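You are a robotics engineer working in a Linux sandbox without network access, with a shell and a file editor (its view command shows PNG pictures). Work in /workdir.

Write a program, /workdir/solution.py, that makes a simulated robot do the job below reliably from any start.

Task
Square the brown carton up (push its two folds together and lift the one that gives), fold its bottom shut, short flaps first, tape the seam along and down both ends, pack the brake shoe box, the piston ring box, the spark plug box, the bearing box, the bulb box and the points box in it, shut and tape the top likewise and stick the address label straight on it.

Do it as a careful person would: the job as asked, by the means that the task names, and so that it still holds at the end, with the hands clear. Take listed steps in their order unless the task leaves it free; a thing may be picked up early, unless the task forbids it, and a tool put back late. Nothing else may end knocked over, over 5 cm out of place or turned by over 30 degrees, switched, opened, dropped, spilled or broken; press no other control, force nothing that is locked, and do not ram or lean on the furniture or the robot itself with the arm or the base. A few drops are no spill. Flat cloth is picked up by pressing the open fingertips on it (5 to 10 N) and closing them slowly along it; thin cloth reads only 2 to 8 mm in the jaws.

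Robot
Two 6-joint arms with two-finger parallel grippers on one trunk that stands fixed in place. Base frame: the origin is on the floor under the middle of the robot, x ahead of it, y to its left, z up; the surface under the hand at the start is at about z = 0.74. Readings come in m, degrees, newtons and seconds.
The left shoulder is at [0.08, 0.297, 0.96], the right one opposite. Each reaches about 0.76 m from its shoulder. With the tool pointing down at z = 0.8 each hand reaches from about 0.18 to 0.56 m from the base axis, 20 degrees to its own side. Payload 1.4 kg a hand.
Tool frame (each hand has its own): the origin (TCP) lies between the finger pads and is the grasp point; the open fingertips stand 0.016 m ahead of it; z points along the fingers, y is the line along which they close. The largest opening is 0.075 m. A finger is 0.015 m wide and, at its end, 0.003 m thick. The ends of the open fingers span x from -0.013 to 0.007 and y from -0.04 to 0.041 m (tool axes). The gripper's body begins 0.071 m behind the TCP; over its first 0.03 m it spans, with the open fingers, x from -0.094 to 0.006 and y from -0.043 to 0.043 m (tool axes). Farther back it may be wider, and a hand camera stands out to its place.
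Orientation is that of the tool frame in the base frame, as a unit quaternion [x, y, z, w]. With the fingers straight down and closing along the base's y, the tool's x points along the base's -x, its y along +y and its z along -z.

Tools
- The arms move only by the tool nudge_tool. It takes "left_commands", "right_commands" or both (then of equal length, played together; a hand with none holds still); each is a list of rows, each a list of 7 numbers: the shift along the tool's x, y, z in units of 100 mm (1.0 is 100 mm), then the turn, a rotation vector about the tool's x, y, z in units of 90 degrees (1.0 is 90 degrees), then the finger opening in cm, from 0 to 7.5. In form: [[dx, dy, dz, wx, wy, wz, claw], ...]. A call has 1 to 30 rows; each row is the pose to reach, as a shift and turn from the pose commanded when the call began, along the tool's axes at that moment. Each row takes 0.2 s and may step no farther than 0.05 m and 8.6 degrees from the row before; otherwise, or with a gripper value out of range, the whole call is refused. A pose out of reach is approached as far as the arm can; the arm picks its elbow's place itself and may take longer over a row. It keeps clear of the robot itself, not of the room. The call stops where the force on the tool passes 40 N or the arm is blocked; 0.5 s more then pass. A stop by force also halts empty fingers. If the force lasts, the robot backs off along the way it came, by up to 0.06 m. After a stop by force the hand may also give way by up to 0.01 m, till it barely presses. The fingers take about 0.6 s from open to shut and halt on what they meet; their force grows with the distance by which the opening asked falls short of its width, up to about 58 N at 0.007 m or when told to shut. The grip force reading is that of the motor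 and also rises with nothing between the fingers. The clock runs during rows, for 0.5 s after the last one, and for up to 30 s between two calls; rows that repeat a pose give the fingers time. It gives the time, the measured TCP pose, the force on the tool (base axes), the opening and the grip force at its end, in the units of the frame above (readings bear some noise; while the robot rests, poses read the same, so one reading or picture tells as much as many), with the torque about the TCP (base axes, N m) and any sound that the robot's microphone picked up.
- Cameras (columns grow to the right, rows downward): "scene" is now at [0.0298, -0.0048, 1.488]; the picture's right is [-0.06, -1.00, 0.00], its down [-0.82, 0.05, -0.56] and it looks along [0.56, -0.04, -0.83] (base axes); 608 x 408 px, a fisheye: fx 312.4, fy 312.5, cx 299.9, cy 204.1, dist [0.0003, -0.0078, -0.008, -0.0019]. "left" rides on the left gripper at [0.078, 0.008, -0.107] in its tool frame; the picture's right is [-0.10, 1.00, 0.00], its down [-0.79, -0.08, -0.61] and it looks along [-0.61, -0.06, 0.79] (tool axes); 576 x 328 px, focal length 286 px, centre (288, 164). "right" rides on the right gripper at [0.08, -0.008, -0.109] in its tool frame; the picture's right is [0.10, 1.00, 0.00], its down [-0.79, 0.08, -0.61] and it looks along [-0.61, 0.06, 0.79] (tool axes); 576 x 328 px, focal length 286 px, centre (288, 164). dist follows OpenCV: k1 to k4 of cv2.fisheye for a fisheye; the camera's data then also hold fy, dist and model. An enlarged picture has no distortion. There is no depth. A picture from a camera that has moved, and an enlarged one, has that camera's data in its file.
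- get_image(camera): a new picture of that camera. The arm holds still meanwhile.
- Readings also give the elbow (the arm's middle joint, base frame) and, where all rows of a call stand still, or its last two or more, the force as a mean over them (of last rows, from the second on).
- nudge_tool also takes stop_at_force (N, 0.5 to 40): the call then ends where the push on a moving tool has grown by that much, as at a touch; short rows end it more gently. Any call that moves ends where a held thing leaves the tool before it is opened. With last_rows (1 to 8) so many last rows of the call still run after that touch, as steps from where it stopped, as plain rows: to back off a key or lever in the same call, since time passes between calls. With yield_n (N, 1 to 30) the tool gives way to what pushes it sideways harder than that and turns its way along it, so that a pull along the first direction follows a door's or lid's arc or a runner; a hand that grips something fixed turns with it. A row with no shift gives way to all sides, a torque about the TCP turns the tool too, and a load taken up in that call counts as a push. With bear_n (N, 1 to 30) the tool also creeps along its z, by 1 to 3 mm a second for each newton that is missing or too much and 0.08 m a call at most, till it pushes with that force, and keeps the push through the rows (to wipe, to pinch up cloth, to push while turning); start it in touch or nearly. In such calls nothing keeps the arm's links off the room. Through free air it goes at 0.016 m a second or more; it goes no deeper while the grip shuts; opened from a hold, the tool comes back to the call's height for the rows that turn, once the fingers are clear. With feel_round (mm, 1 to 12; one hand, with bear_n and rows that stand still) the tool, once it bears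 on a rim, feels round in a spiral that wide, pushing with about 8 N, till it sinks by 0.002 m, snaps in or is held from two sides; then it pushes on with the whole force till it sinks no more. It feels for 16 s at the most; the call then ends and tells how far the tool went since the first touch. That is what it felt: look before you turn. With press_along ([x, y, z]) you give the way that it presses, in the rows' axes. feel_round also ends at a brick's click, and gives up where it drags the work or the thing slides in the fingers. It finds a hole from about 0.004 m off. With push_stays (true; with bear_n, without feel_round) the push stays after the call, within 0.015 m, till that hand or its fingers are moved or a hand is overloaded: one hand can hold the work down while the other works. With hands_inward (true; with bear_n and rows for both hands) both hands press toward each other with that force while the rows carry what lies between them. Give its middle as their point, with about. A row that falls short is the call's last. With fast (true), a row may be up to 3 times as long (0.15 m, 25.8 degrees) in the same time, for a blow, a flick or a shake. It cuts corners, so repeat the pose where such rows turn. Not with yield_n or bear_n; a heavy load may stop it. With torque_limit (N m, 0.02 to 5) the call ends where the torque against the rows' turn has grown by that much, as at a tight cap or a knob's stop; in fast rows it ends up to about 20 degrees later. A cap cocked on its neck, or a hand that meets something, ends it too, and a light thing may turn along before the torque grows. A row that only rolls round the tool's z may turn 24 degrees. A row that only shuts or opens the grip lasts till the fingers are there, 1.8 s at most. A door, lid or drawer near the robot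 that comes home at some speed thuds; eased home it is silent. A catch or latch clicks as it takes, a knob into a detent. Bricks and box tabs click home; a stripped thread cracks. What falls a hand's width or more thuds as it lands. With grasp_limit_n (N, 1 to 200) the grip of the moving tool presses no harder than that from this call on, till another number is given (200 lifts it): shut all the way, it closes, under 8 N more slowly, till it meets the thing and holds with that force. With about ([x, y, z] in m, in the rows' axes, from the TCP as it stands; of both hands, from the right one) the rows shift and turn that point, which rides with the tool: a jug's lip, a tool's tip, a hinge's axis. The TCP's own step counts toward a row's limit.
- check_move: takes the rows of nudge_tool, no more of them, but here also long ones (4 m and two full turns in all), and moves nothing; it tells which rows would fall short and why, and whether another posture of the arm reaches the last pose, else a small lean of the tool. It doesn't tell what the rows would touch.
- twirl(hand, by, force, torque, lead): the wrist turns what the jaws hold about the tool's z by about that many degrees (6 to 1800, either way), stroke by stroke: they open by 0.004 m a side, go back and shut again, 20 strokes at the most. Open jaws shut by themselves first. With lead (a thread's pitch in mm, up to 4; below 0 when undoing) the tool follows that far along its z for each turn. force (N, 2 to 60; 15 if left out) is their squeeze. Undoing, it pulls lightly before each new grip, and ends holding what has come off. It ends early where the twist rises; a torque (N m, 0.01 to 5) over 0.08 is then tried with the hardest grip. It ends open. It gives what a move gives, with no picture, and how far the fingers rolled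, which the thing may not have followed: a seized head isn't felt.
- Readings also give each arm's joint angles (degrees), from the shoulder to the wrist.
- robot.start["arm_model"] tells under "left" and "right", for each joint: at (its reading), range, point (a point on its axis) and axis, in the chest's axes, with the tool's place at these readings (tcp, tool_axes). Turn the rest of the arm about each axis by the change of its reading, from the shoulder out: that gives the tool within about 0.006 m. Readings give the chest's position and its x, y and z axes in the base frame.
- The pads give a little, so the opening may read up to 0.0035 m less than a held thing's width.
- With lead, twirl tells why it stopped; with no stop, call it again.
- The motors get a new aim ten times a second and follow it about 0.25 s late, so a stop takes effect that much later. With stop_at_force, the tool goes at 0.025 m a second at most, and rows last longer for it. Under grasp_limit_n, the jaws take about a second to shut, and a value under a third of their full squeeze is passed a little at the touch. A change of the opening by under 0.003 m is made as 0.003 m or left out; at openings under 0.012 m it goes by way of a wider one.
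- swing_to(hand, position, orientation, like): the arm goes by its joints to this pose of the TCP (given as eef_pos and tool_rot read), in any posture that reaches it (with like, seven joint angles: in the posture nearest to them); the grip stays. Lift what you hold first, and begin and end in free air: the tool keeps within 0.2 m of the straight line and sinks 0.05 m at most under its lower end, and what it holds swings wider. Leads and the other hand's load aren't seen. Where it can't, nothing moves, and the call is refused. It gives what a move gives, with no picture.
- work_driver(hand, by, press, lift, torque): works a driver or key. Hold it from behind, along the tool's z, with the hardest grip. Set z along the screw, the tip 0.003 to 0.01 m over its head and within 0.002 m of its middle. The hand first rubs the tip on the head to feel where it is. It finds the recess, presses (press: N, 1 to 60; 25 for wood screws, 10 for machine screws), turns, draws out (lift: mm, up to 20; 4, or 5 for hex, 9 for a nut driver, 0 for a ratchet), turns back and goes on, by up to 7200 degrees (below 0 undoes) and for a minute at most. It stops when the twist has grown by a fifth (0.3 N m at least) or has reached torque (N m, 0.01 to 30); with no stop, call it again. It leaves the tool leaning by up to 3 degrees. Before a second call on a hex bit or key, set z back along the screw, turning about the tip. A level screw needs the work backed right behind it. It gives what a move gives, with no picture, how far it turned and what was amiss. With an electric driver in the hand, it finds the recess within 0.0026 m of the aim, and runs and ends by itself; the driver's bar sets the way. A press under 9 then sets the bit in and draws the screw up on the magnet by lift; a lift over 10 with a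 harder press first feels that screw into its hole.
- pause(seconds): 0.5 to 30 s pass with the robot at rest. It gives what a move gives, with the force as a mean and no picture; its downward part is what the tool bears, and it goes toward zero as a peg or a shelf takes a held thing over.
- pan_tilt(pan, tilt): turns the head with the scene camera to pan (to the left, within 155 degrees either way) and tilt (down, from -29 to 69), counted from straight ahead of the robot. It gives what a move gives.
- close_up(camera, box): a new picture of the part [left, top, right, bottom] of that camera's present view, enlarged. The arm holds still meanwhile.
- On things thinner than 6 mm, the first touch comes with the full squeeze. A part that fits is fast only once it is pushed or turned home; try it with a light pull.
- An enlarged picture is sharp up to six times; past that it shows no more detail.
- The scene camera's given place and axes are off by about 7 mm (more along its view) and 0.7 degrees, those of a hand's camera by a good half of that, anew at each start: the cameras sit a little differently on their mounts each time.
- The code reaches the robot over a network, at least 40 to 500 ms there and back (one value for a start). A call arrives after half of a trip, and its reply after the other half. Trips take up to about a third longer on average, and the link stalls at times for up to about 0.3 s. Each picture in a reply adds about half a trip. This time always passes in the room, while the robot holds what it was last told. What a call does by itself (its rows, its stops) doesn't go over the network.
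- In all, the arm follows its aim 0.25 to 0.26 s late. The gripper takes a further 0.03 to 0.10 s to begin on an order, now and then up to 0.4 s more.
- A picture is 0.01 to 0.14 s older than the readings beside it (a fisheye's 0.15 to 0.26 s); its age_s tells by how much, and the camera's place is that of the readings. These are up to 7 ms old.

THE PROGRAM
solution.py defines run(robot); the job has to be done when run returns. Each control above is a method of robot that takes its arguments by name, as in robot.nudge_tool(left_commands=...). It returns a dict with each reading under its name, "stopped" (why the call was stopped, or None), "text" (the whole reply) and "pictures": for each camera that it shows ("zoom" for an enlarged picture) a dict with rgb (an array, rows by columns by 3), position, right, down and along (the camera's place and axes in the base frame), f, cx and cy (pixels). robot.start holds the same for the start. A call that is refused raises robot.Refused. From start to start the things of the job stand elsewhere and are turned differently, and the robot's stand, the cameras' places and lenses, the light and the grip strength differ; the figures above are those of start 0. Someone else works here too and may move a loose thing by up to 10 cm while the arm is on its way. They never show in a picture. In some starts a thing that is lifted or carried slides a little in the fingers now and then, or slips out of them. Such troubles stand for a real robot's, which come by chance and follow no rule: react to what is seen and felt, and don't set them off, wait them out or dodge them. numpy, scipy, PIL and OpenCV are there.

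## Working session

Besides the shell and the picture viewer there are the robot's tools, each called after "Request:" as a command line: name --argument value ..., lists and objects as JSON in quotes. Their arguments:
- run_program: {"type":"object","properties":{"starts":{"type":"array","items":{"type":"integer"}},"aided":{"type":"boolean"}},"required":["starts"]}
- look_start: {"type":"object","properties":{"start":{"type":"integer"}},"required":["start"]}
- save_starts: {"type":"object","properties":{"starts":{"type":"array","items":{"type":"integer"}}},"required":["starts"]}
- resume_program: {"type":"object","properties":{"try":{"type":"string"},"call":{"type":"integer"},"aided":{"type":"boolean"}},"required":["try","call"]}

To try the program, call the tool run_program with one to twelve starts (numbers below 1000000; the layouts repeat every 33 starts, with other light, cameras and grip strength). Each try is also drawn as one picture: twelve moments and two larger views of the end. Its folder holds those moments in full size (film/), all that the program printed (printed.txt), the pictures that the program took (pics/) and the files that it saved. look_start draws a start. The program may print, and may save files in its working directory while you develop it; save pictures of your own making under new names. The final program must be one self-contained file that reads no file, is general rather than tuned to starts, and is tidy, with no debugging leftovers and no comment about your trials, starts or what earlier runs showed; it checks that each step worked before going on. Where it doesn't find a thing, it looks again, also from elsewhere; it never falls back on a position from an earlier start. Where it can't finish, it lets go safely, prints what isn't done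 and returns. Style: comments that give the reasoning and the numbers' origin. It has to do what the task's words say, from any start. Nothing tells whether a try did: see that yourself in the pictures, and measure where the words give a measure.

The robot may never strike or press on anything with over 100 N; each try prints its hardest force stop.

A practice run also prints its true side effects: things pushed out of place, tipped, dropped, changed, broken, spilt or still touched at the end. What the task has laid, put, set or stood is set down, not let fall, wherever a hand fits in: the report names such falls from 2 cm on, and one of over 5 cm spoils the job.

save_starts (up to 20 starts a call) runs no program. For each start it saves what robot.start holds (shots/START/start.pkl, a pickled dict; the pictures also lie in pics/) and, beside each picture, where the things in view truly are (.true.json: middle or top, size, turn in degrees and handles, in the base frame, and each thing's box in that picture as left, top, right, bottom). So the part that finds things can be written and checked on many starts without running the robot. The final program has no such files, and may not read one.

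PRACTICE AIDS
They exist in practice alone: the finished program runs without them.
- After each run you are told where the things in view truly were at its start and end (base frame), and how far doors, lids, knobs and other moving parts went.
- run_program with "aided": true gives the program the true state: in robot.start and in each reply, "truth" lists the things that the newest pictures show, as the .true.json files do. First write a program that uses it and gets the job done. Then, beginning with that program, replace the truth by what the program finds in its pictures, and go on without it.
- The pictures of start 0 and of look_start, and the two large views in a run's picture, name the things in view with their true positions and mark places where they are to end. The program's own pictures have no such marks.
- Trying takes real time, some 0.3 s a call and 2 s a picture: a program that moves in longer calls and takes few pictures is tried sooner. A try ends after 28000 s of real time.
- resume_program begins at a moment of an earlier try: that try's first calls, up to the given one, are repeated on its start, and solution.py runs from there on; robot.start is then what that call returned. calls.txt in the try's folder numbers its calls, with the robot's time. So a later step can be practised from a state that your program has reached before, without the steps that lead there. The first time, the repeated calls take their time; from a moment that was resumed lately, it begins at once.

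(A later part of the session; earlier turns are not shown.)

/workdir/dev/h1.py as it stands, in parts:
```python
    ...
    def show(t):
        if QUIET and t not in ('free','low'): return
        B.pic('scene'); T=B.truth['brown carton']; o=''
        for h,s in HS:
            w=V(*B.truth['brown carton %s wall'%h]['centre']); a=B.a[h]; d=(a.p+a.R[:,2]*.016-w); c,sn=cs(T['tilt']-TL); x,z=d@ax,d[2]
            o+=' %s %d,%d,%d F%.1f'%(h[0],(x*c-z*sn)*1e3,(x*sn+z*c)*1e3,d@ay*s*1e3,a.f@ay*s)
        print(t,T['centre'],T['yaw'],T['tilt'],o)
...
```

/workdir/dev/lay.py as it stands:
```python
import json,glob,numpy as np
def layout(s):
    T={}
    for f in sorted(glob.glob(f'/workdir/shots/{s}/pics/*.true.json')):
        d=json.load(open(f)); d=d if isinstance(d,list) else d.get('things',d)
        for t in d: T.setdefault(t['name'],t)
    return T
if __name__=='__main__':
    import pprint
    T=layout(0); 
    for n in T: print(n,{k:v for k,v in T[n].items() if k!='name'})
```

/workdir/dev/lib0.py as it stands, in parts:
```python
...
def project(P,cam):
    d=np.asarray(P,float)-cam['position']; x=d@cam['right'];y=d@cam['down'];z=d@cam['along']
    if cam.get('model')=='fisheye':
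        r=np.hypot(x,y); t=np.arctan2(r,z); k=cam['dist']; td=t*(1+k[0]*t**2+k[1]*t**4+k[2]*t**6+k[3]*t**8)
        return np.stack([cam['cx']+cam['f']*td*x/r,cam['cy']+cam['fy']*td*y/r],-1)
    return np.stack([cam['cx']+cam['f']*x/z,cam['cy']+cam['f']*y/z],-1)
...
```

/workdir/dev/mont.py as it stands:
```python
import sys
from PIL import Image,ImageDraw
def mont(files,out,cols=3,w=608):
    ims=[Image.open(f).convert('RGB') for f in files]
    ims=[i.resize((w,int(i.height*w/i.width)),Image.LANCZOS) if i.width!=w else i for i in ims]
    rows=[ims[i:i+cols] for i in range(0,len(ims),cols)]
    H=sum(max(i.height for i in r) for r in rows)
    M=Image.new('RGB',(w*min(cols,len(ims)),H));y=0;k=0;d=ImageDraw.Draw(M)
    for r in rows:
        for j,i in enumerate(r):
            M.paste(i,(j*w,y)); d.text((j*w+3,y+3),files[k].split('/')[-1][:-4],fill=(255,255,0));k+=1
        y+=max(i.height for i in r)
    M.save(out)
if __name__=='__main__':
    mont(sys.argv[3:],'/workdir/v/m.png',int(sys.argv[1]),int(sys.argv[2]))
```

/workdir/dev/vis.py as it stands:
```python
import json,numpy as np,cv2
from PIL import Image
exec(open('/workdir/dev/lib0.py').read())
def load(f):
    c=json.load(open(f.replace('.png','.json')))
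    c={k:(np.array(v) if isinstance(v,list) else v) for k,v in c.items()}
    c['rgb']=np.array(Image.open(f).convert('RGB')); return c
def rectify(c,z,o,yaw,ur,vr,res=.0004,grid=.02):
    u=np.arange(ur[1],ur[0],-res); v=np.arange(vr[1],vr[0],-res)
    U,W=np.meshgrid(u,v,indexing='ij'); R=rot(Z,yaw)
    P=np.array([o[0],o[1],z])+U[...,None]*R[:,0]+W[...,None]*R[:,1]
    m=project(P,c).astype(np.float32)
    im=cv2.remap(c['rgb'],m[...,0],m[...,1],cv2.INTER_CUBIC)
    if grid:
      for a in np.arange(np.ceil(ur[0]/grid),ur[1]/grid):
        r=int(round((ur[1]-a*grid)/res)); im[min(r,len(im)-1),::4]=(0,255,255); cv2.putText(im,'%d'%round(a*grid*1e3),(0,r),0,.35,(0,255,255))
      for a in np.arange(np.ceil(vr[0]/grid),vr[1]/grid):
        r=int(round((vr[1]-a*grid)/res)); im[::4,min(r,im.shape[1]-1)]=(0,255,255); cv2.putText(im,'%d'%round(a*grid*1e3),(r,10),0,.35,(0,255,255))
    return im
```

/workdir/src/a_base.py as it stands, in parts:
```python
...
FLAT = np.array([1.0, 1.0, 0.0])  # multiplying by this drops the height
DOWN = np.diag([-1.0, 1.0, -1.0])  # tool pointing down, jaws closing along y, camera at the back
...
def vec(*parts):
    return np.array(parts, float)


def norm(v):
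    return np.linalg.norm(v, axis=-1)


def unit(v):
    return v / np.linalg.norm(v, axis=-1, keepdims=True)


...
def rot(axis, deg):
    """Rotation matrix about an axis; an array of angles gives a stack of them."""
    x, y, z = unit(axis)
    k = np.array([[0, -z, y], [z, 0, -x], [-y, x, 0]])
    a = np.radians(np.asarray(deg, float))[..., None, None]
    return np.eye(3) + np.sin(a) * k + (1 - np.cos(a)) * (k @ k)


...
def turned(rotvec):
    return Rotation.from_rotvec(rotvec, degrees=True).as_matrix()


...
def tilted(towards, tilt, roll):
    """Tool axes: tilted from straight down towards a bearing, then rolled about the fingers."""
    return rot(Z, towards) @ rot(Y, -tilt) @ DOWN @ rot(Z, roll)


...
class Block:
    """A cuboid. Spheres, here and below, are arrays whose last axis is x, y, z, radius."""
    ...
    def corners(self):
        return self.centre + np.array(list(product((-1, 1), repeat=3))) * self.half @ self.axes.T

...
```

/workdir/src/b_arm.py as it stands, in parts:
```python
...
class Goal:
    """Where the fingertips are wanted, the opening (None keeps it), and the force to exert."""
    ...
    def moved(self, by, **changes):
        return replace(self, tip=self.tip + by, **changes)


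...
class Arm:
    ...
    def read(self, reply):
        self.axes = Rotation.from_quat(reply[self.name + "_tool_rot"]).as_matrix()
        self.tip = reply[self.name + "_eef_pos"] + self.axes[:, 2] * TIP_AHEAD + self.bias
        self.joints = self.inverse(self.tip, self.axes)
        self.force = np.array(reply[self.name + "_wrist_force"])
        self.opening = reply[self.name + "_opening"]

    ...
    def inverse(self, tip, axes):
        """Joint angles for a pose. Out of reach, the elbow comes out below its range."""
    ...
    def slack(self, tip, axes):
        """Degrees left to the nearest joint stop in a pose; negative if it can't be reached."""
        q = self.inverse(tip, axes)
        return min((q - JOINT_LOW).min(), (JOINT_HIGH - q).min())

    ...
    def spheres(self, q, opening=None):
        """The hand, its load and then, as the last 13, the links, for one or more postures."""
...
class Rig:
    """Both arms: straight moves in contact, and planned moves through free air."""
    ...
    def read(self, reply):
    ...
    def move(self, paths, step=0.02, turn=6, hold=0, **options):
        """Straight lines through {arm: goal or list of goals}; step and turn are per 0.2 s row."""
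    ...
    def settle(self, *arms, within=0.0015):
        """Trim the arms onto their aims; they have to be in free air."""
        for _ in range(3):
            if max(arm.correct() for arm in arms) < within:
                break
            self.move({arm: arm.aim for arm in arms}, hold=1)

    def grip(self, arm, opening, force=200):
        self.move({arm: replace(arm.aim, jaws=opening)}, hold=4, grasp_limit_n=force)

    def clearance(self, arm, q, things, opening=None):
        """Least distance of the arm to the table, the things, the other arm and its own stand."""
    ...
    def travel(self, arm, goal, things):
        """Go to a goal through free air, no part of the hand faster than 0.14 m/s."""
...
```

View /workdir/v/m.png

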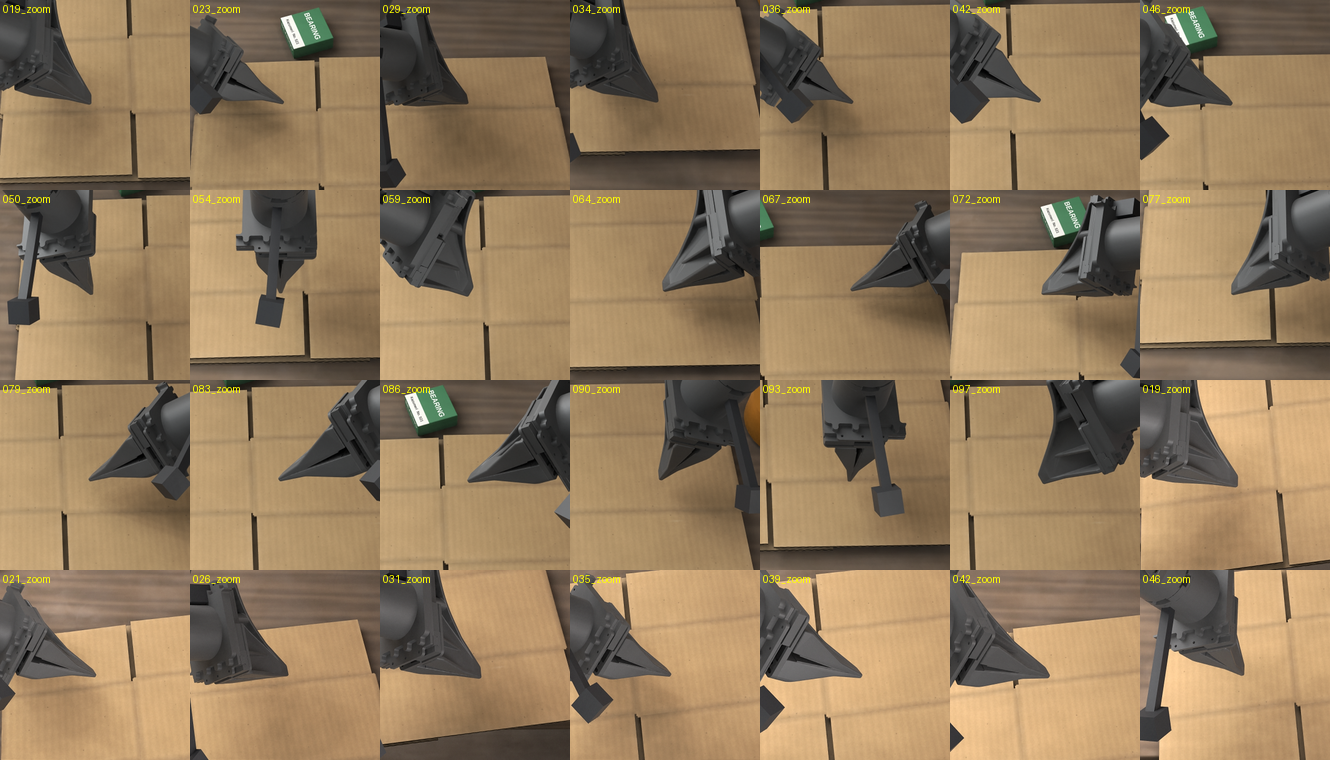

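```bash
cd /workdir/dev; cat > t10.py <<'E'
exec(open('/workdir/src/a_base.py').read()+open('/workdir/src/b_arm.py').read())
import pickle,sys
np.set_printoptions(precision=1,suppress=True,linewidth=200)
def cam(pic,m): return pic['position']+m[:3]*1e-3, turned(m[3:])@np.column_stack([pic['right'],pic['down'],pic['along']])
def proj(P,pic,m):
    p,A=cam(pic,m); d=(P-p)@A; return d[...,:2]/d[...,2:]*pic['f']+(pic['cx'],pic['cy'])
def truecam(LOG):
    O=[]
    for e in LOG:
        H,W=cv2.imdecode(e['pic']['rgb'],1).shape[:2]
        for t in e['truth']:
            if 'box' in t and 'size' in t and len(t['size'])==3 and (t['name'].endswith('box') or 'label' in t['name'] or t['name']=='brown carton') and t['tilt']==0:
                b=t['box']
                if min(b[:2])>2 and b[2]<W-2 and b[3]<H-2: O.append((e['pic'],Block(vec(*t['centre']),rot(Z,t['yaw']),vec(*t['size'])/2).corners(),vec(*b)))
    def f(m):
        r=[]
        for pic,C,b in O: u=proj(C,pic,m); r+=list((np.r_[u.min(0),u.max(0)]-b)/pic['f']*750)
        return np.r_[r,m[:3]/7,m[3:]/.7]
    s=least_squares(f,np.zeros(6),loss='soft_l1'); return s.x,np.median(abs(s.fun)),len(O)
def findtip(pic,tip,axes,m):
    im=cv2.imdecode(pic['rgb'],1).astype(float); im=cv2.GaussianBlur(im,(0,0),1); sat=(im[...,0]-im[...,2])/(im.sum(-1)+10)
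    u=proj(tip,pic,m); d=unit(proj(tip+axes[:,2]*.01,pic,m)-u); mm=pic['f']/norm(tip-pic['position'])*1e-3
    k=cv2.morphologyEx((sat<.075).astype('u1'),cv2.MORPH_OPEN,np.ones((5,5)))
    yy,xx=np.nonzero(k); P=np.c_[xx,yy]+.5; P=P[(norm(P-u)<30*mm)]; a=P@d; top=np.sort(a)[-3]; Q=P[a>top-2.5*mm]; c=Q.mean(0); return c+d*(top-c@d),d,mm
if __name__=='__main__':
  for run in sys.argv[1:]:
    LOG=pickle.load(open(f'/workdir/runs/{run}/log.pkl','rb')); m,med,n=truecam(LOG); print(run,'cam',m,'res %.2f'%med,n)
    for e in LOG:
        if e['tag']!='tip': continue
        tip,axes,q,o=e['arms'][e['arm']]; pic=e['pic']; tp=tip+axes@vec(-.002,0,0); u,d,mm=findtip(pic,tp,axes,m); r=(u-proj(tp,pic,m))/mm
        print(e['arm'][0],(tip*1e3).round(),q.round(),'right,down',r,' along %.1f across %.1f'%(r@d,r[0]*d[1]-r[1]*d[0]))
E
python3 t10.py 047_start0 047_start4 047_start6
```

```text
047_start0 cam [0. 0. 0. 0. 0. 0.] res 0.00 0
l [300.  77. 780.] [ 17.  29. 136.  -5.  43.  25.] right,down [-0.1 11.5]  along 3.0 across -11.1
l [392.  86. 780.] [  9.  44. 113.  13.  42.  53.] right,down [-0.6 12.2]  along 3.5 across -11.7
l [412. -64. 781.] [ 32.  44. 114. -27.  60.  46.] right,down [3.2 9. ]  along 3.5 across -8.9
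l [289. -79. 780.] [ 41.  38. 124. -19.  56.  54.] right,down [ 7.  14.4]  along 11.1 across -11.6
l [336.   4. 779.] [ 26.  37. 124.  -4.  51.  74.] right,down [ 5.4 11.9]  along 9.5 across -9.0
l [285.   3. 900.] [ 30.   9. 131.  14.  52.  79.] right,down [ 4.9 11.1]  along 8.6 across -8.6
l [340.  10. 899.] [ 25.  13. 127.   5.  52.  68.] right,down [ 3.4 12.1]  along 6.1 across -11.0
l [325.  96. 781.] [ 24.  27. 119.  25.  71.  26.] right,down [ 5.  13.2]  along 12.2 across -7.1
l [293.  55. 781.] [ 41.  32. 107.  40.  90.  41.] right,down [-14.4  26.3]  along 22.9 across -19.3
l [302.  45. 850.] [ 27.  12. 131.   9.  47. -11.] right,down [3.3 9.2]  along 6.0 across -7.7
r [318. -76. 780.] [ 16.  31. 131.  -2.  43.  24.] right,down [-1.2  8.4]  along 3.5 across 7.7
r [414. -64. 780.] [ 12.  47. 106.  13.  42.  57.] right,down [-5.3  8.6]  along 8.0 across 6.1
r [394.  86. 779.] [ 36.  44. 115. -28.  63.  50.] right,down [ 0.9 10.2]  along -0.6 across 10.3
r [272.  71. 779.] [ 42.  36. 129. -23.  56.  55.] right,down [1.4 9.7]  along 1.4 across 9.7
r [336.   3. 781.] [ 27.  37. 124.  -6.  51.  75.] right,down [-3.8  9.1]  along 6.9 across 7.0
r [286.   3. 901.] [ 31.   9. 130.  13.  52.  80.] right,down [-3.2  8. ]  along 5.9 across 6.2
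r [340.   9. 900.] [ 28.  15. 125.   4.  53.  70.] right,down [-4.5 10.8]  along 7.0 across 9.4
r [349. -91. 780.] [ 24.  32. 112.  28.  72.  25.] right,down [-1. 12.]  along 8.8 across 8.2
r [306. -58. 781.] [ 40.  34. 104.  41.  90.  40.] right,down [15.3 25.9]  along 22.6 across 19.9
r [311. -40. 849.] [ 27.  14. 128.  10.  48. -11.] right,down [-0.2  8.9]  along 3.1 across 8.3
047_start4 cam [0. 0. 0. 0. 0. 0.] res 0.00 0
l [474. 152. 778.] [ 1. 57. 79. 42. 40.  2.] right,down [1.4 7.1]  along 3.9 across -6.1
l [563. 151. 771.] [-1. 87. 25. 68. 40. 40.] right,down [ 8.4 13. ]  along 12.9 across -8.5
l [571.  -0. 782.] [17. 64. 69.  7. 49. 33.] right,down [2.4 8.8]  along 3.9 across -8.3
l [443.   1. 779.] [21. 53. 89. 16. 45. 31.] right,down [0.1 9.8]  along 4.0 across -9.0
l [503.  75. 781.] [ 9. 61. 73. 37. 45. 52.] right,down [6.1 8.5]  along 9.3 across -4.8
l [423.  63. 899.] [12. 32. 96. 40. 46. 57.] right,down [3.2 8. ]  along 6.5 across -5.7
l [479.  63. 900.] [11. 37. 89. 31. 45. 51.] right,down [5.7 9.4]  along 8.6 across -6.9
l [503. 170. 780.] [ 8. 58. 63. 56. 70.  8.] right,down [0.4 9.2]  along 6.9 across -6.2
l [465. 133. 780.] [20. 55. 65. 59. 90. 20.] right,down [-1.9  7.3]  along 6.6 across -3.7
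l [455. 111. 849.] [ 10.  39.  88.  43.  41. -35.] right,down [2.1 5.5]  along 4.1 across -4.2
r [474.  -1. 780.] [19. 58. 78. 23. 44. 29.] right,down [7.5 7. ]  along -3.9 across 9.5
r [570.   1. 781.] [15. 87. 22. 52. 43. 63.] right,down [ 3.4 14.4]  along 3.2 across 14.5
r [570. 153. 783.] [31. 85. 28. 20. 59. 46.] right,down [11.  15.5]  along -7.8 across 17.3
r [447. 153. 781.] [36. 67. 61. 18. 52. 49.] right,down [10.2  8.5]  along -5.2 across 12.2
r [502.  76. 781.] [26. 69. 58. 30. 51. 73.] right,down [3.4 6.1]  along 0.2 across 7.0
r [421.  62. 898.] [28. 39. 86. 31. 51. 77.] right,down [4.9 4.8]  along -1.7 across 6.6
r [478.  64. 901.] [26. 43. 80. 22. 51. 68.] right,down [2.8 7.5]  along 0.3 across 8.0
r [502. -20. 778.] [24. 72. 36. 64. 71. 25.] right,down [8.6 5.3]  along -0.6 across 10.0
r [465.  19. 781.] [35. 79. 17. 79. 90. 35.] right,down [ 6.7 29.7]  along 29.1 across 8.6
r [456.  26. 850.] [ 26.  45.  79.  30.  47. -13.] right,down [8.5 9.1]  along -3.5 across 12.0
047_start6 cam [0. 0. 0. 0. 0. 0.] res 0.00 0
l [381.  10. 780.] [ 23.  42. 111.   1.  46.  33.] right,down [-6.2  8.8]  along -2.9 across -10.3
l [474.   9. 781.] [17. 57. 84. 19. 43. 64.] right,down [-3.2  9.1]  along 0.7 across -9.6
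l [ 476. -144.  782.] [ 36.  59.  82. -11.  63.  49.] right,down [-8.3  7.5]  along -7.5 across -8.3
l [ 351. -142.  780.] [42. 50. 97. -6. 56. 54.] right,down [-7.   8.4]  along -3.3 across -10.4
l [408. -66. 779.] [30. 50. 97.  6. 53. 78.] right,down [-2.2  8.7]  along 2.0 across -8.7
l [343. -55. 900.] [ 33.  24. 110.  18.  53.  82.] right,down [-3.1  7. ]  along 0.5 across -7.6
l [398. -56. 900.] [ 30.  28. 106.   9.  54.  73.] right,down [-2.7  9.1]  along 0.3 across -9.5
l [407.  28. 780.] [28. 46. 87. 38. 72. 30.] right,down [-5.2 11.7]  along 5.7 across -11.5
l [369.  -9. 780.] [41. 53. 70. 57. 90. 41.] right,down [-7.7 29.3]  along 29.3 across -7.7
l [371. -17. 849.] [ 31.  28. 109.  13.  49.  -7.] right,down [-5.1  6.3]  along -2.3 across -7.7
r [ 381. -143.  780.] [  3.  40. 112.  23.  41.   5.] right,down [-1.7  5. ]  along 3.1 across 4.2
r [ 474. -143.  780.] [ 0. 58. 82. 39. 41. 39.] right,down [-5.8  5. ]  along 7.3 across 2.4
r [474.   9. 780.] [ 22.  48. 103. -15.  52.  38.] right,down [-5.4  7.5]  along 6.1 across 7.0
r [351.  10. 780.] [ 27.  39. 118.  -6.  47.  39.] right,down [-4.4  8.8]  along 7.0 across 6.9
r [407. -65. 781.] [ 13.  44. 108.  15.  47.  57.] right,down [-7.1  6.5]  along 9.1 across 3.1
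r [345. -54. 900.] [ 17.  17. 119.  28.  47.  63.] right,down [-6.4  4.9]  along 7.8 across 1.9
r [398. -56. 899.] [ 14.  22. 114.  19.  47.  56.] right,down [-8.   6.5]  along 9.5 across 4.0
r [ 407. -161.  780.] [ 11.  38. 100.  37.  70.  12.] right,down [-5.6  6.3]  along 8.4 across 1.1
r [ 369. -124.  779.] [26. 38. 98. 45. 89. 26.] right,down [20.8 21.2]  along 14.3 across 26.0
r [ 372. -103.  849.] [ 13.  22. 115.  27.  43. -29.] right,down [-4.5  4.1]  along 5.6 across 2.3
```

```bash
cd /workdir/dev; python3 - <<'E'
import pickle
L=pickle.load(open('/workdir/runs/047_start6/log.pkl','rb'))
for e in L[3:6]: print(e['tag'],{k:v for k,v in e['pic'].items() if k in('f','cx','cy')},[(t['name'],t.get('box')) for t in e['truth']][:6])
E
ls /workdir/runs/047_start6/pics | grep -c true; python3 mont.py 4 340 /workdir/runs/047_start{6,4}/pics/00[5-9]_zoom.png
```

```text
flat {'f': 933.4, 'cx': 215.8, 'cy': 172.0} [('brown carton', None), ('brake shoe box', None), ('brown carton inside', None), ('piston ring box', None), ('spark plug box', None), ('bearing box', None)]
brake shoe box {'f': 2268.1, 'cx': 1172.2, 'cy': 488.8} [('brown carton', None), ('brake shoe box', None), ('brown carton inside', None), ('piston ring box', None), ('spark plug box', None), ('bearing box', None)]
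piston ring box {'f': 2268.1, 'cx': 861.7, 'cy': -261.1} [('brown carton', None), ('brake shoe box', None), ('brown carton inside', None), ('piston ring box', None), ('spark plug box', None), ('bearing box', None)]
0
```

View /workdir/v/m.png

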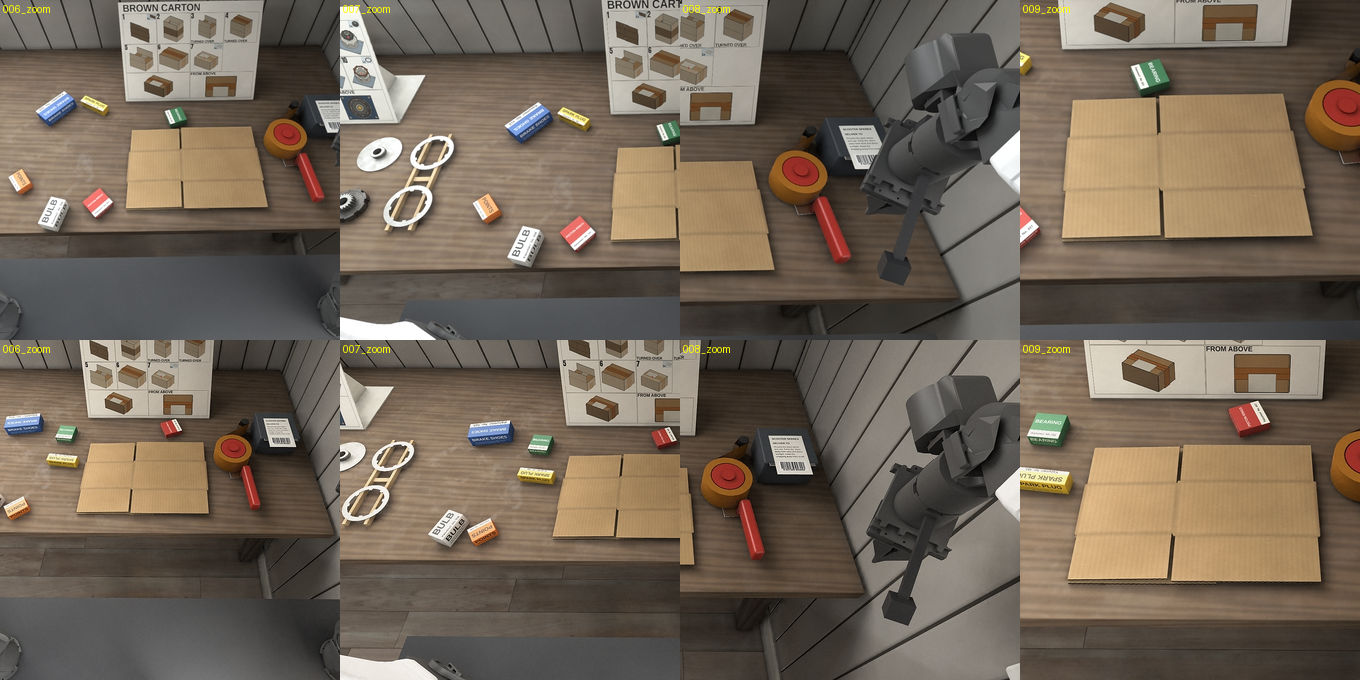

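```bash
cd /workdir/dev; cat > t11.py <<'E'
exec(open('vis.py').read())
from lay import layout
np.set_printoptions(precision=2,suppress=True,linewidth=200)
def lc(p): p=np.log(p.astype(float)+4); return np.stack([p[...,0]-p[...,1],p[...,1]-p[...,2],p.mean(-1)],-1)
rows=[];K={}
for s in range(33):
    c=load(f'/workdir/shots/{s}/pics/000_scene.png'); T=layout(s); im=c['rgb']
    def samp(P):
        u=project(P,c).round().astype(int); ok=(u[:,0]>=0)&(u[:,0]<608)&(u[:,1]>=0)&(u[:,1]<408); return im[u[ok,1],u[ok,0]]
    def area(t,hx,hy,z):
        g=np.stack(np.meshgrid(np.linspace(-hx,hx,15),np.linspace(-hy,hy,15),[0]),-1).reshape(-1,3); P=g@rot(Z,t['yaw']).T+t['centre']; P[:,2]=z; return samp(P)
    t=T.get('brown carton left wall'); t=dict(t,yaw=0); p=area(t,.08,.05,.748); p=p[lc(p)[:,1]>.2]; car=np.median(lc(p),0)
    g=np.stack(np.meshgrid(np.linspace(.36,.7,30),np.linspace(.25,.5,30),[.74]),-1).reshape(-1,3); p=lc(samp(g)); tab=np.median(p[(p[:,1]>.1)&(p[:,0]>.1)],0)
    wh=im.reshape(-1,3); 
    L=T['address label']; w=lc(area(L,.03,.05,.815)); w=np.median(w[w[:,2]>np.percentile(w[:,2],60)],0)
    rows.append(np.r_[car,tab-car,w-car])
    for n,t in T.items():
        if n.endswith(' box'):
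            p=lc(area(t,t['size'][0]*.4,t['size'][1]*.4,t['foot_top_z'][1]))
            if len(p)<50: continue
            k=np.argsort(-np.hypot(*(p-w)[:,:2].T))[len(p)//8] if 'bulb' not in n else np.argsort(-p[:,2])[len(p)//3]
            K.setdefault(n,[]).append(p[k]-car)
R=np.array(rows); print('carton | table-carton | white-carton'); print(np.percentile(R,[0,10,50,90,100],axis=0))
for n,v in K.items(): print(n,*np.percentile(v,[15,50,85],axis=0))
E
python3 t11.py
```

```text
numpy/_core/fromnumeric.py:3860: RuntimeWarning: Mean of empty slice.
  return _methods._mean(a, axis=axis, dtype=dtype,
numpy/_core/_methods.py:136: RuntimeWarning: invalid value encountered in divide
  ret = um.true_divide(
Traceback (most recent call last):
  File "/workdir/dev/t11.py", line 15, in <module>
    L=T['address label']; w=lc(area(L,.03,.05,.815)); w=np.median(w[w[:,2]>np.percentile(w[:,2],60)],0)
      ~^^^^^^^^^^^^^^^^^
KeyError: 'address label'
```

```bash
cd /workdir/dev; sed -i "s/    L=T\['address label'\]/    if 'address label' not in T: continue\n    L=T['address label']/; s/np.percentile(R/np.nanpercentile(R/; s/np.percentile(v/np.nanpercentile(v/" t11.py; python3 t11.py 2>/dev/null
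```

```text
carton | table-carton | white-carton
[[ 0.15  0.29  4.63 -0.05 -0.18 -0.34 -0.2  -0.33  0.08]
 [ 0.16  0.3   4.81 -0.04 -0.17 -0.28 -0.19 -0.32  0.2 ]
 [ 0.19  0.32  4.92 -0.04 -0.17 -0.22 -0.19 -0.32  0.46]
 [ 0.21  0.34  4.98 -0.03 -0.16 -0.14 -0.18 -0.31  0.58]
 [ 0.23  0.35  5.13 -0.03 -0.16 -0.11 -0.17 -0.28  0.6 ]]
brake shoe box [-0.45 -0.67 -0.41] [-0.41 -0.64  0.01] [-0.33 -0.53  0.1 ]
piston ring box [ 0.51 -0.28 -0.59] [ 0.58 -0.26 -0.13] [ 0.67 -0.23 -0.01]
spark plug box [-0.11  0.21 -0.43] [-0.08  0.28  0.08] [-0.04  0.47  0.24]
bearing box [-0.63 -0.1  -0.56] [-0.58 -0.07 -0.08] [-0.47 -0.03 -0.01]
bulb box [-0.19 -0.32  0.36] [-0.19 -0.31  0.56] [-0.17 -0.29  0.6 ]
points box [ 0.14  0.01 -0.73] [ 0.23  0.09 -0.  ] [0.26 0.15 0.15]
```

```bash
cd /workdir/dev; cat > t12.py <<'E'
import sys,cv2,numpy as np
T=[]
for f in sys.argv[1:]:
    im=cv2.imread(f); im=cv2.resize(im,(304,304),interpolation=cv2.INTER_AREA); p=np.log(im[...,::-1].astype('f4')+4); a=p[...,0]-p[...,1]; b=p[...,1]-p[...,2]
    cm=lambda v,lo,hi:cv2.applyColorMap(np.clip((v-lo)/(hi-lo)*255,0,255).astype('u1'),cv2.COLORMAP_TURBO)
    T.append(np.vstack([im,cm(b,-.1,.7),cm(a,-.1,.7)]))
cv2.imwrite('../v/m.png',np.hstack(T))
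E
R=/workdir/runs; python3 t12.py $R/047_start0/pics/006_zoom.png $(ls $R/043_start6/pics/*zoom.png | tail -1) $(ls $R/033_start6/pics/*zoom.png | tail -1) $(ls $R/046_start6/pics/*zoom.png | tail -1)
```

```text
(no output)
```

View /workdir/v/m.png

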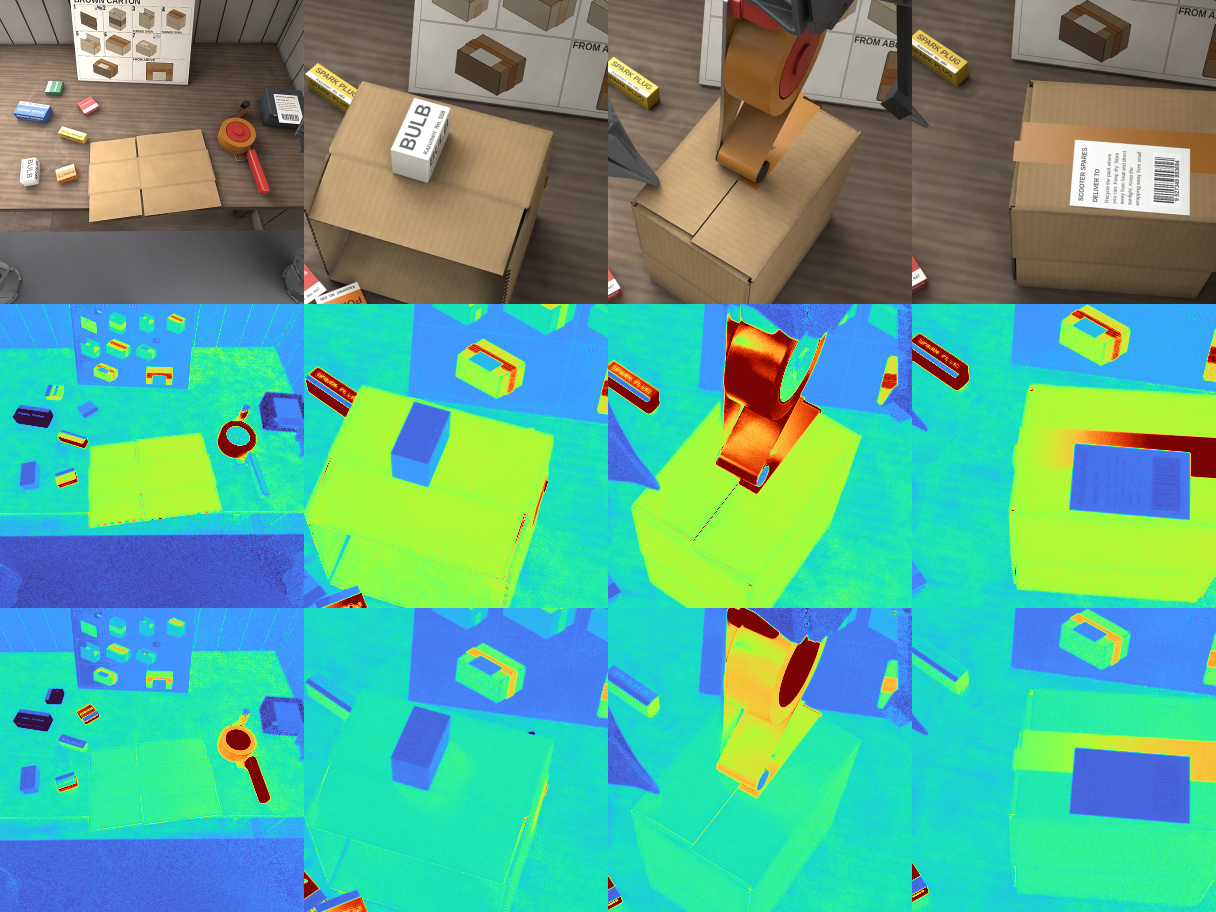

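```bash
cd /workdir/src; cat > c_view.py <<'E'
# --------------------------------------------------------------------------------------- pictures

# Colours are told apart by log(R/G) and log(G/B), which shade and exposure leave alone. These are
# the ranges (low, high) of the two, measured with the carton's colour balanced to CARD_COLOUR.
CARD_COLOUR = vec(0.2, 0.36)
COLOURS = {
    "card": ((0.12, 0.28), (0.28, 0.46)),
    "wood": ((0.09, 0.27), (0.1, 0.28)),
    "grey": ((-0.12, 0.1), (-0.11, 0.11)),
    "blue": ((-3, -0.03), (-3, -0.14)),
    "green": ((-3, -0.14), (0.04, 3)),
    "red": ((0.36, 4), (-0.3, 0.25)),
    "orange": ((0.28, 1.2), (0.27, 4)),
    "yellow": ((-0.1, 0.28), (0.48, 4)),
}


class View:
    """An enlarged picture (a pinhole view), with the camera's mounting error taken out."""

    def __init__(self, picture, mount, cast, shrink=2):
        rgb = cv2.resize(picture["rgb"], None, fx=1 / shrink, fy=1 / shrink,
                         interpolation=cv2.INTER_AREA)
        logs = np.log(cv2.GaussianBlur(rgb.astype(np.float32), (0, 0), 0.7) + 4)
        self.chroma = logs[..., :2] - logs[..., 1:] - cast
        self.light = logs.mean(-1)
        self.shape = self.light.shape
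        self.focal = picture["f"] / shrink
        self.middle = vec(picture["cx"], picture["cy"]) / shrink - 0.5
        self.picture = picture
        self.remount(mount)

    def remount(self, mount):
        """mount: the camera's shift (3 numbers) and turn (3 more) from where it is said to be."""
        given = np.column_stack([self.picture[axis] for axis in ("right", "down", "along")])
        self.position = self.picture["position"] + mount[:3]
        self.axes = turned(mount[3:]) @ given

    def project(self, points):
        d = (points - self.position) @ self.axes
        return self.middle + self.focal * d[..., :2] / np.maximum(d[..., 2:], 0.05)

    def locate(self, pixels, height):
        """The points at that height which these pixels show."""
        flat = (pixels - self.middle) / self.focal
        rays = flat @ self.axes[:, :2].T + self.axes[:, 2]
        return self.position + rays * (height - self.position[2]) / rays[..., 2:]

    def scale(self, points):
        """Pixels per metre at these points."""
        return self.focal / np.maximum((points - self.position) @ self.axes[:, 2], 0.05)

    def mask(self, *colours):
        found = np.zeros(self.shape, bool)
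        for colour in colours:
            low, high = np.transpose(COLOURS[colour])
            found |= ((self.chroma > low) & (self.chroma < high)).all(-1)
        return found

    def draw(self, parts):
        """The silhouette of a body made of convex parts, each given by its corner points."""
        canvas = np.zeros(self.shape, np.uint8)
        for part in parts:
            hull = cv2.convexHull(np.rint(self.project(part) * 16).astype(np.int32))
            cv2.fillConvexPoly(canvas, hull, 1, shift=4)
        return canvas

    def cover(self, spheres, margin):
        """The pixels that these spheres, grown by a margin, may hide."""
        canvas = np.zeros(self.shape, np.uint8)
        radii = (spheres[:, 3] + margin) * self.scale(spheres[:, :3])
        for pixel, radius in zip(self.project(spheres[:, :3]), radii):
            cv2.circle(canvas, np.rint(pixel).astype(int).tolist(), int(radius), 1, -1)
        return canvas > 0

    def blobs(self, mask, height, least):
        """The patches of a mask that exceed an area, largest first, as points at that height."""
        count, labels = cv2.connectedComponents(mask.astype(np.uint8))
        patches = [np.argwhere(labels == k)[:, ::-1]
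                   for k in np.flatnonzero(np.bincount(labels.ravel()) > 8) if k]
        patches = [self.locate(patch, height) for patch in sorted(patches, key=len, reverse=True)]
        return [patch for patch in patches if len(patch) > least * self.scale(patch.mean(0))**2]

    def fit(self, weights, parts, start, scales, prior=0.0, finest=0.04):
        """Parameters for which the silhouette of parts(parameters) gathers the most weight.

        A pattern search that tries each parameter alone and in pairs, so as not to stall on a
        ridge. With prior, straying from the start costs that share of the area per scale squared.
        """
        weights = weights.astype(np.float32)
        start, scales = np.asarray(start, float), np.asarray(scales, float)
        cost = np.asarray(prior) * self.draw(parts(start)).sum()

        def score(p):
            canvas = self.draw(parts(p))
            gathered = cv2.mean(weights, canvas)[0] * cv2.countNonZero(canvas)
            return gathered - (cost * ((p - start) / scales)**2).sum()

        single = np.eye(len(start))
        pairs = [a + sign * b for i, a in enumerate(single[:3]) for b in single[i + 1:]
                 for sign in (-1, 1)]
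        best, value, size = start, score(start), 1.0
        while size > finest:
            before = value
            for direction, sign in product([*single, *pairs], (-1, 1)):
                while (tried := score(trial := best + sign * size * direction * scales)) > value:
                    best, value = trial, tried
            size *= 1 if value > before + 0.002 * abs(before) else 0.5
        return best, value


E
cat > /workdir/dev/t13.py <<'E'
exec(''.join(open('/workdir/src/'+f).read() for f in ('a_base.py','b_arm.py','c_view.py')))
import pickle,sys,time
np.set_printoptions(precision=1,suppress=True,linewidth=200)
COL={'brake shoe box':'blue','piston ring box':'red','spark plug box':'yellow','bearing box':'green','bulb box':'grey','points box':'orange'}
def load(run):
    LOG=pickle.load(open(f'/workdir/runs/{run}/log.pkl','rb'))
    for e in LOG: e['pic']['rgb']=cv2.imdecode(e['pic']['rgb'],1)
    return LOG
def findtip(v,tip,axes):
    u=v.project(tip); d=unit(v.project(tip+axes[:,2]*.01)-u); mm=v.scale(tip)*1e-3
    k=cv2.morphologyEx((v.chroma[...,1]<.17).astype('u1')&(v.chroma[...,0]<.12),cv2.MORPH_OPEN,np.ones((3,3)))
    P=np.argwhere(k)[:,::-1]; P=P[(norm(P-u)<20*mm)]; a=P@d; top=np.sort(a)[-3]; Q=P[a>top-2.5*mm]; c=Q.mean(0); return c+d*(top-c@d),d,mm
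for run in sys.argv[1:]:
    LOG=load(run); T={t['name']:t for e in LOG[:10] for t in e['truth']}; O=[]; m0=np.zeros(6)
    e=[e for e in LOG if e['tag']=='flat'][0]; v=View(e['pic'],m0,0); t=T['brown carton']; R0=rot(Z,t['yaw']+90); c=vec(*t['centre'])-R0[:,1]*.075; c[2]=.745
    col=np.median(v.chroma[v.draw([Block(c,R0,vec(.1,.15,0)).corners()])>0],0); cast=col-CARD_COLOUR; print(run,'card',col.round(3)*100)
    v=View(e['pic'],m0,cast); t0=time.time()
    p,s=v.fit(v.mask('card')*2.-1,lambda p:[Block(vec(p[0],p[1],.745),rot(Z,p[2]),vec(p[3],p[4],.005)).corners()],[c[0],c[1],t['yaw']+90,.1255,.186],[.01,.01,3,.003,.003])
    print('flat',(p[:2]-c[:2])*1e3,round(p[2]-t['yaw']-90,1),p[3:]*1e3,round(time.time()-t0,2)); O.append((v,v.project(vec(p[0],p[1],.745)),c))
    for e in LOG:
        if e['tag'] in COL:
            t=T[e['tag']]; v=View(e['pic'],m0,cast); h=vec(*t['size'])/2; c=vec(*t['centre']); t0=time.time()
            p,s=v.fit(1.-2*v.mask('wood')-v.mask('card'),lambda p:[Block(vec(p[0],p[1],c[2]),rot(Z,p[2]),h).corners()],[c[0],c[1],t['yaw']],[.006,.006,8])
            O.append((v,v.project(vec(p[0],p[1],c[2])),c)); print(e['tag'][:6],(p[:2]-c[:2])*1e3,round(p[2]-t['yaw'],1),end='; ')
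    def f(m):
        r=[]
        for v,u,c in O: v.remount(m); r+=list((v.project(c)-u)/v.scale(c)*1e3)
        return np.r_[r,m[:3]/.005*.7,m[3:]/.5*.7]
    s=least_squares(f,m0,x_scale=[.01]*3+[1]*3); m=s.x; print('\nmount',m[:3]*1e3,m[3:].round(2)*10,'res',s.fun[:-6])
    for e in LOG:
        if e['tag']!='tip': continue
        tip,axes,q,o=e['arms'][e['arm']]; v=View(e['pic'],m,cast,1); tp=tip+axes@vec(-.002,0,0); u,d,mm=findtip(v,tp,axes); r=(u-v.project(tp))/mm
        print(e['arm'][0],r,end='; ')
    print()
E
cd ../dev; python3 t13.py 047_start0 047_start4 047_start6
```

```text
047_start0 card [20.1 31.4]
flat [-8.8  0. ] 0.4 [123.1 182.6] 0.03
brake  [-12.7  -0.4] 0.5; piston [-12.    1.5] 0.0; spark  [-10.9   0.4] 0.5; bearin [-13.9   0. ] 2.0; bulb b [-9.7 -0.4] 2.5; points [-10.1   0. ] 0.5; 
mount [ 1.7  1.  -0.6] [ 0.1 -4.6 -3.2] res [-0.6 -0.2 -0.1 -0.1  0.7 -0.   0.1  0.  -0.1 -0.1 -0.2  0.7  0.1 -0.2]
l [0.6 2.8]; l [0.5 3.9]; l [4.  1.5]; l [6.7 6.4]; l [6. 4.]; l [5.2 4.3]; l [4.1 5.3]; l [5.7 4.8]; l [-12.7  15.5]; l [3.8 1.6]; r [-1.   0.9]; r [-4.5  1.2]; r [1.7 2.3]; r [1.8 0.9]; r [-3.4  1.3]; r [-2.9  1.2]; r [-4.   4.1]; r [-0.7  4.4]; r [14.1 14.1]; r [0.  1.8]; 
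047_start4 card [20.4 34.1]
flat [ 0. -5.] 0.0 [127.4 184.5] 0.03
brake  [0. 0.] 0.0; piston [-3.4 -3.8] -0.5; spark  [-1.9 -1.1] 0.0; bearin [-1.5 -1.5] -0.5; bulb b [-1.5  1.5] 0.0; points [-2.3  0.4] 0.5; 
mount [-0.1  8.2 -9.1] [-2.5 -4.4 -0.8] res [-1.4  1.6 -0.1  0.4  0.3 -1.   0.4 -0.5  0.1 -0.3  0.2  0.2  0.3 -0.3]
l [-1.5  5.8]; l [ 5.5 11.8]; l [-1.6  7.9]; l [-4.4  8.5]; l [2.5 7.4]; l [-1.1  7.8]; l [1.5 9.4]; l [-1.8  7.9]; l [-4.7  7.7]; l [-1.6  5. ]; r [2.8 5.7]; r [-1.2 13.2]; r [ 7.4 14.4]; r [6.8 7.1]; r [-0.4  4.7]; r [0.4 4.5]; r [-1.9  7.5]; r [ 3.3 11.4]; r [ 2.2 20. ]; r [3.7 8.4]; 
047_start6 card [17.7 31.4]
flat [-2.5  2.5] 0.9 [124.6 183. ] 0.03
brake  [-14.6   3.4] 0.0; piston [-7.5  2.6] 0.0; spark  [-12.4   5.3] 0.5; bearin [-6.4  6.7] 1.5; bulb b [-8.6  2.3] 0.5; points [-12.    0.8] 0.0; 
mount [-4.  -5.2 -4.3] [ 5.3 -6.7 -8. ] res [-1.2  0.9 -0.3 -0.2  0.5 -0.   0.1 -0.2  0.6 -0.4  0.8  0.3 -0.4 -0.2]
l [-2.6  4.5]; l [1.8 4.8]; l [-3.3  6.1]; l [-4.2  6.7]; l [1.5 5.8]; l [0.9 5.5]; l [2.  7.5]; l [-1.2  7.4]; l [-3.5 19.8]; l [-1.   3.5]; r [1.4 3.7]; r [-1.2  3.2]; r [-0.7  3.6]; r [-1.2  4.9]; r [-3.3  3.8]; r [-2.4  3.6]; r [-3.2  5. ]; r [-2.2  4.8]; r [-2.1  5.9]; r [-0.6  3. ]; 
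```

```bash
cd /workdir/src; cat > x_exp2.py <<'E'
import pickle
np.set_printoptions(precision=4,suppress=True,linewidth=200)
def run(robot):
    rig=Rig(robot); L,R=rig.arms; LOG=[]; truth={}
    rig.read(robot.pan_tilt(pan=0,tilt=55))
    rd=rig.read
    def read(r):
        if r['stopped'] or 'out of reach' in r['text']: print([l for l in r['text'].split('\n') if 'reach' in l or 'stopped' in l])
        return rd(r)
    rig.read=read
    def look(tag,arm=None):
        rep=rig.read(robot.get_image(camera='scene'))
        for t in rep['truth']: truth[t['name']]=t
        if arm: LOG.append(dict(tag=tag,truth=[t for t in rep['truth'] if t['name']==N],arm=arm.name,pose=(arm.tip,arm.axes,arm.joints,arm.opening),aim=arm.aim.tip))
    rest={L:Goal(vec(.2,.55,.97),tilted(40,18,0),0),R:Goal(vec(.29,-.315,1.),tilted(-30,20,0),0)}
    for a in rig.arms: rig.travel(a,rest[a],[])
    look(0); N='bulb box'; t=truth['brown carton']; c=vec(*t['centre'])-rot(Z,t['yaw']+90)[:,1]*.075
    for a in rig.arms:
        s=a.side
        look(0); t=truth[N]; P=vec(*t['centre'])
        ax=max((tilted(t['yaw']+k,0,0) for k in (0,180)),key=lambda x:min(a.slack(P,x),30)-10*x[0,0])
        rig.travel(a,Goal(P+Z*.07,ax,.07),[]); rig.settle(a); rig.move({a:Goal(P+Z*.003,ax)},step=.01); rig.settle(a); look('open',a); rig.grip(a,0,30); look('grip',a)
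        rig.move({a:Goal(P+Z*.08,ax)}); look('lift',a)
        rng=np.random.default_rng(1); n=0
        while n<22:
            p=rng.uniform([.28,-.2,.83],[.6,.35,.95])*[1,s,1]; x=tilted(rng.uniform(-120,40)*s,rng.uniform(0,60),rng.uniform(-150,40)*s)
            if a.slack(p,x)<3 or rig.clearance(a,a.inverse(p,x),[])<.05 or a.spheres(a.inverse(p,x))[:,1].min()<-.38: continue
            try: rig.travel(a,Goal(p,x),[Block(vec(.5,0,.74),np.eye(3),vec(.5,.7,.06)),Block(vec(.5,-.6,.9),np.eye(3),vec(1,.19,1))])
            except Trouble as e: print(e); continue
            n+=1; look('pose',a)
        P=vec(min(c[0],.44),c[1]-.03,.772); rig.travel(a,Goal(P+Z*.06,tilted(0,0,0)),[]); rig.move({a:Goal(P,tilted(0,0,0))},step=.008); rig.grip(a,.07); rig.move({a:a.aim.moved(Z*.08)})
        for p,x in (((.3,.0,0),DOWN),((.42,-.0,0),tilted(-s*30,20,0)),((.55,0,0),tilted(-s*40,50,-s*50))):
            p=vec(p[0]+.08*(c[0]>.45 and p[0]<.35),c[1]+.1*s,.78); rig.travel(a,Goal(p+Z*.04,x,0),[]); rig.move({a:Goal(p,x)}); rig.settle(a); zs=[]
            for z in (.765,.758,.752,.746,.74,.734): rig.move({a:Goal(p*FLAT+Z*z,x)},hold=1); zs.append(a.tip[2])
            print(a.name,p,np.round(np.array(zs)*1e3-740,1)); rig.move({a:Goal(p+Z*.04,x)})
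        rig.travel(a,rest[a],[])
        pickle.dump(LOG,open('log.pkl','wb'))
E
cat a_base.py b_arm.py x_exp2.py > ../solution.py
```

```text
(no output)
```

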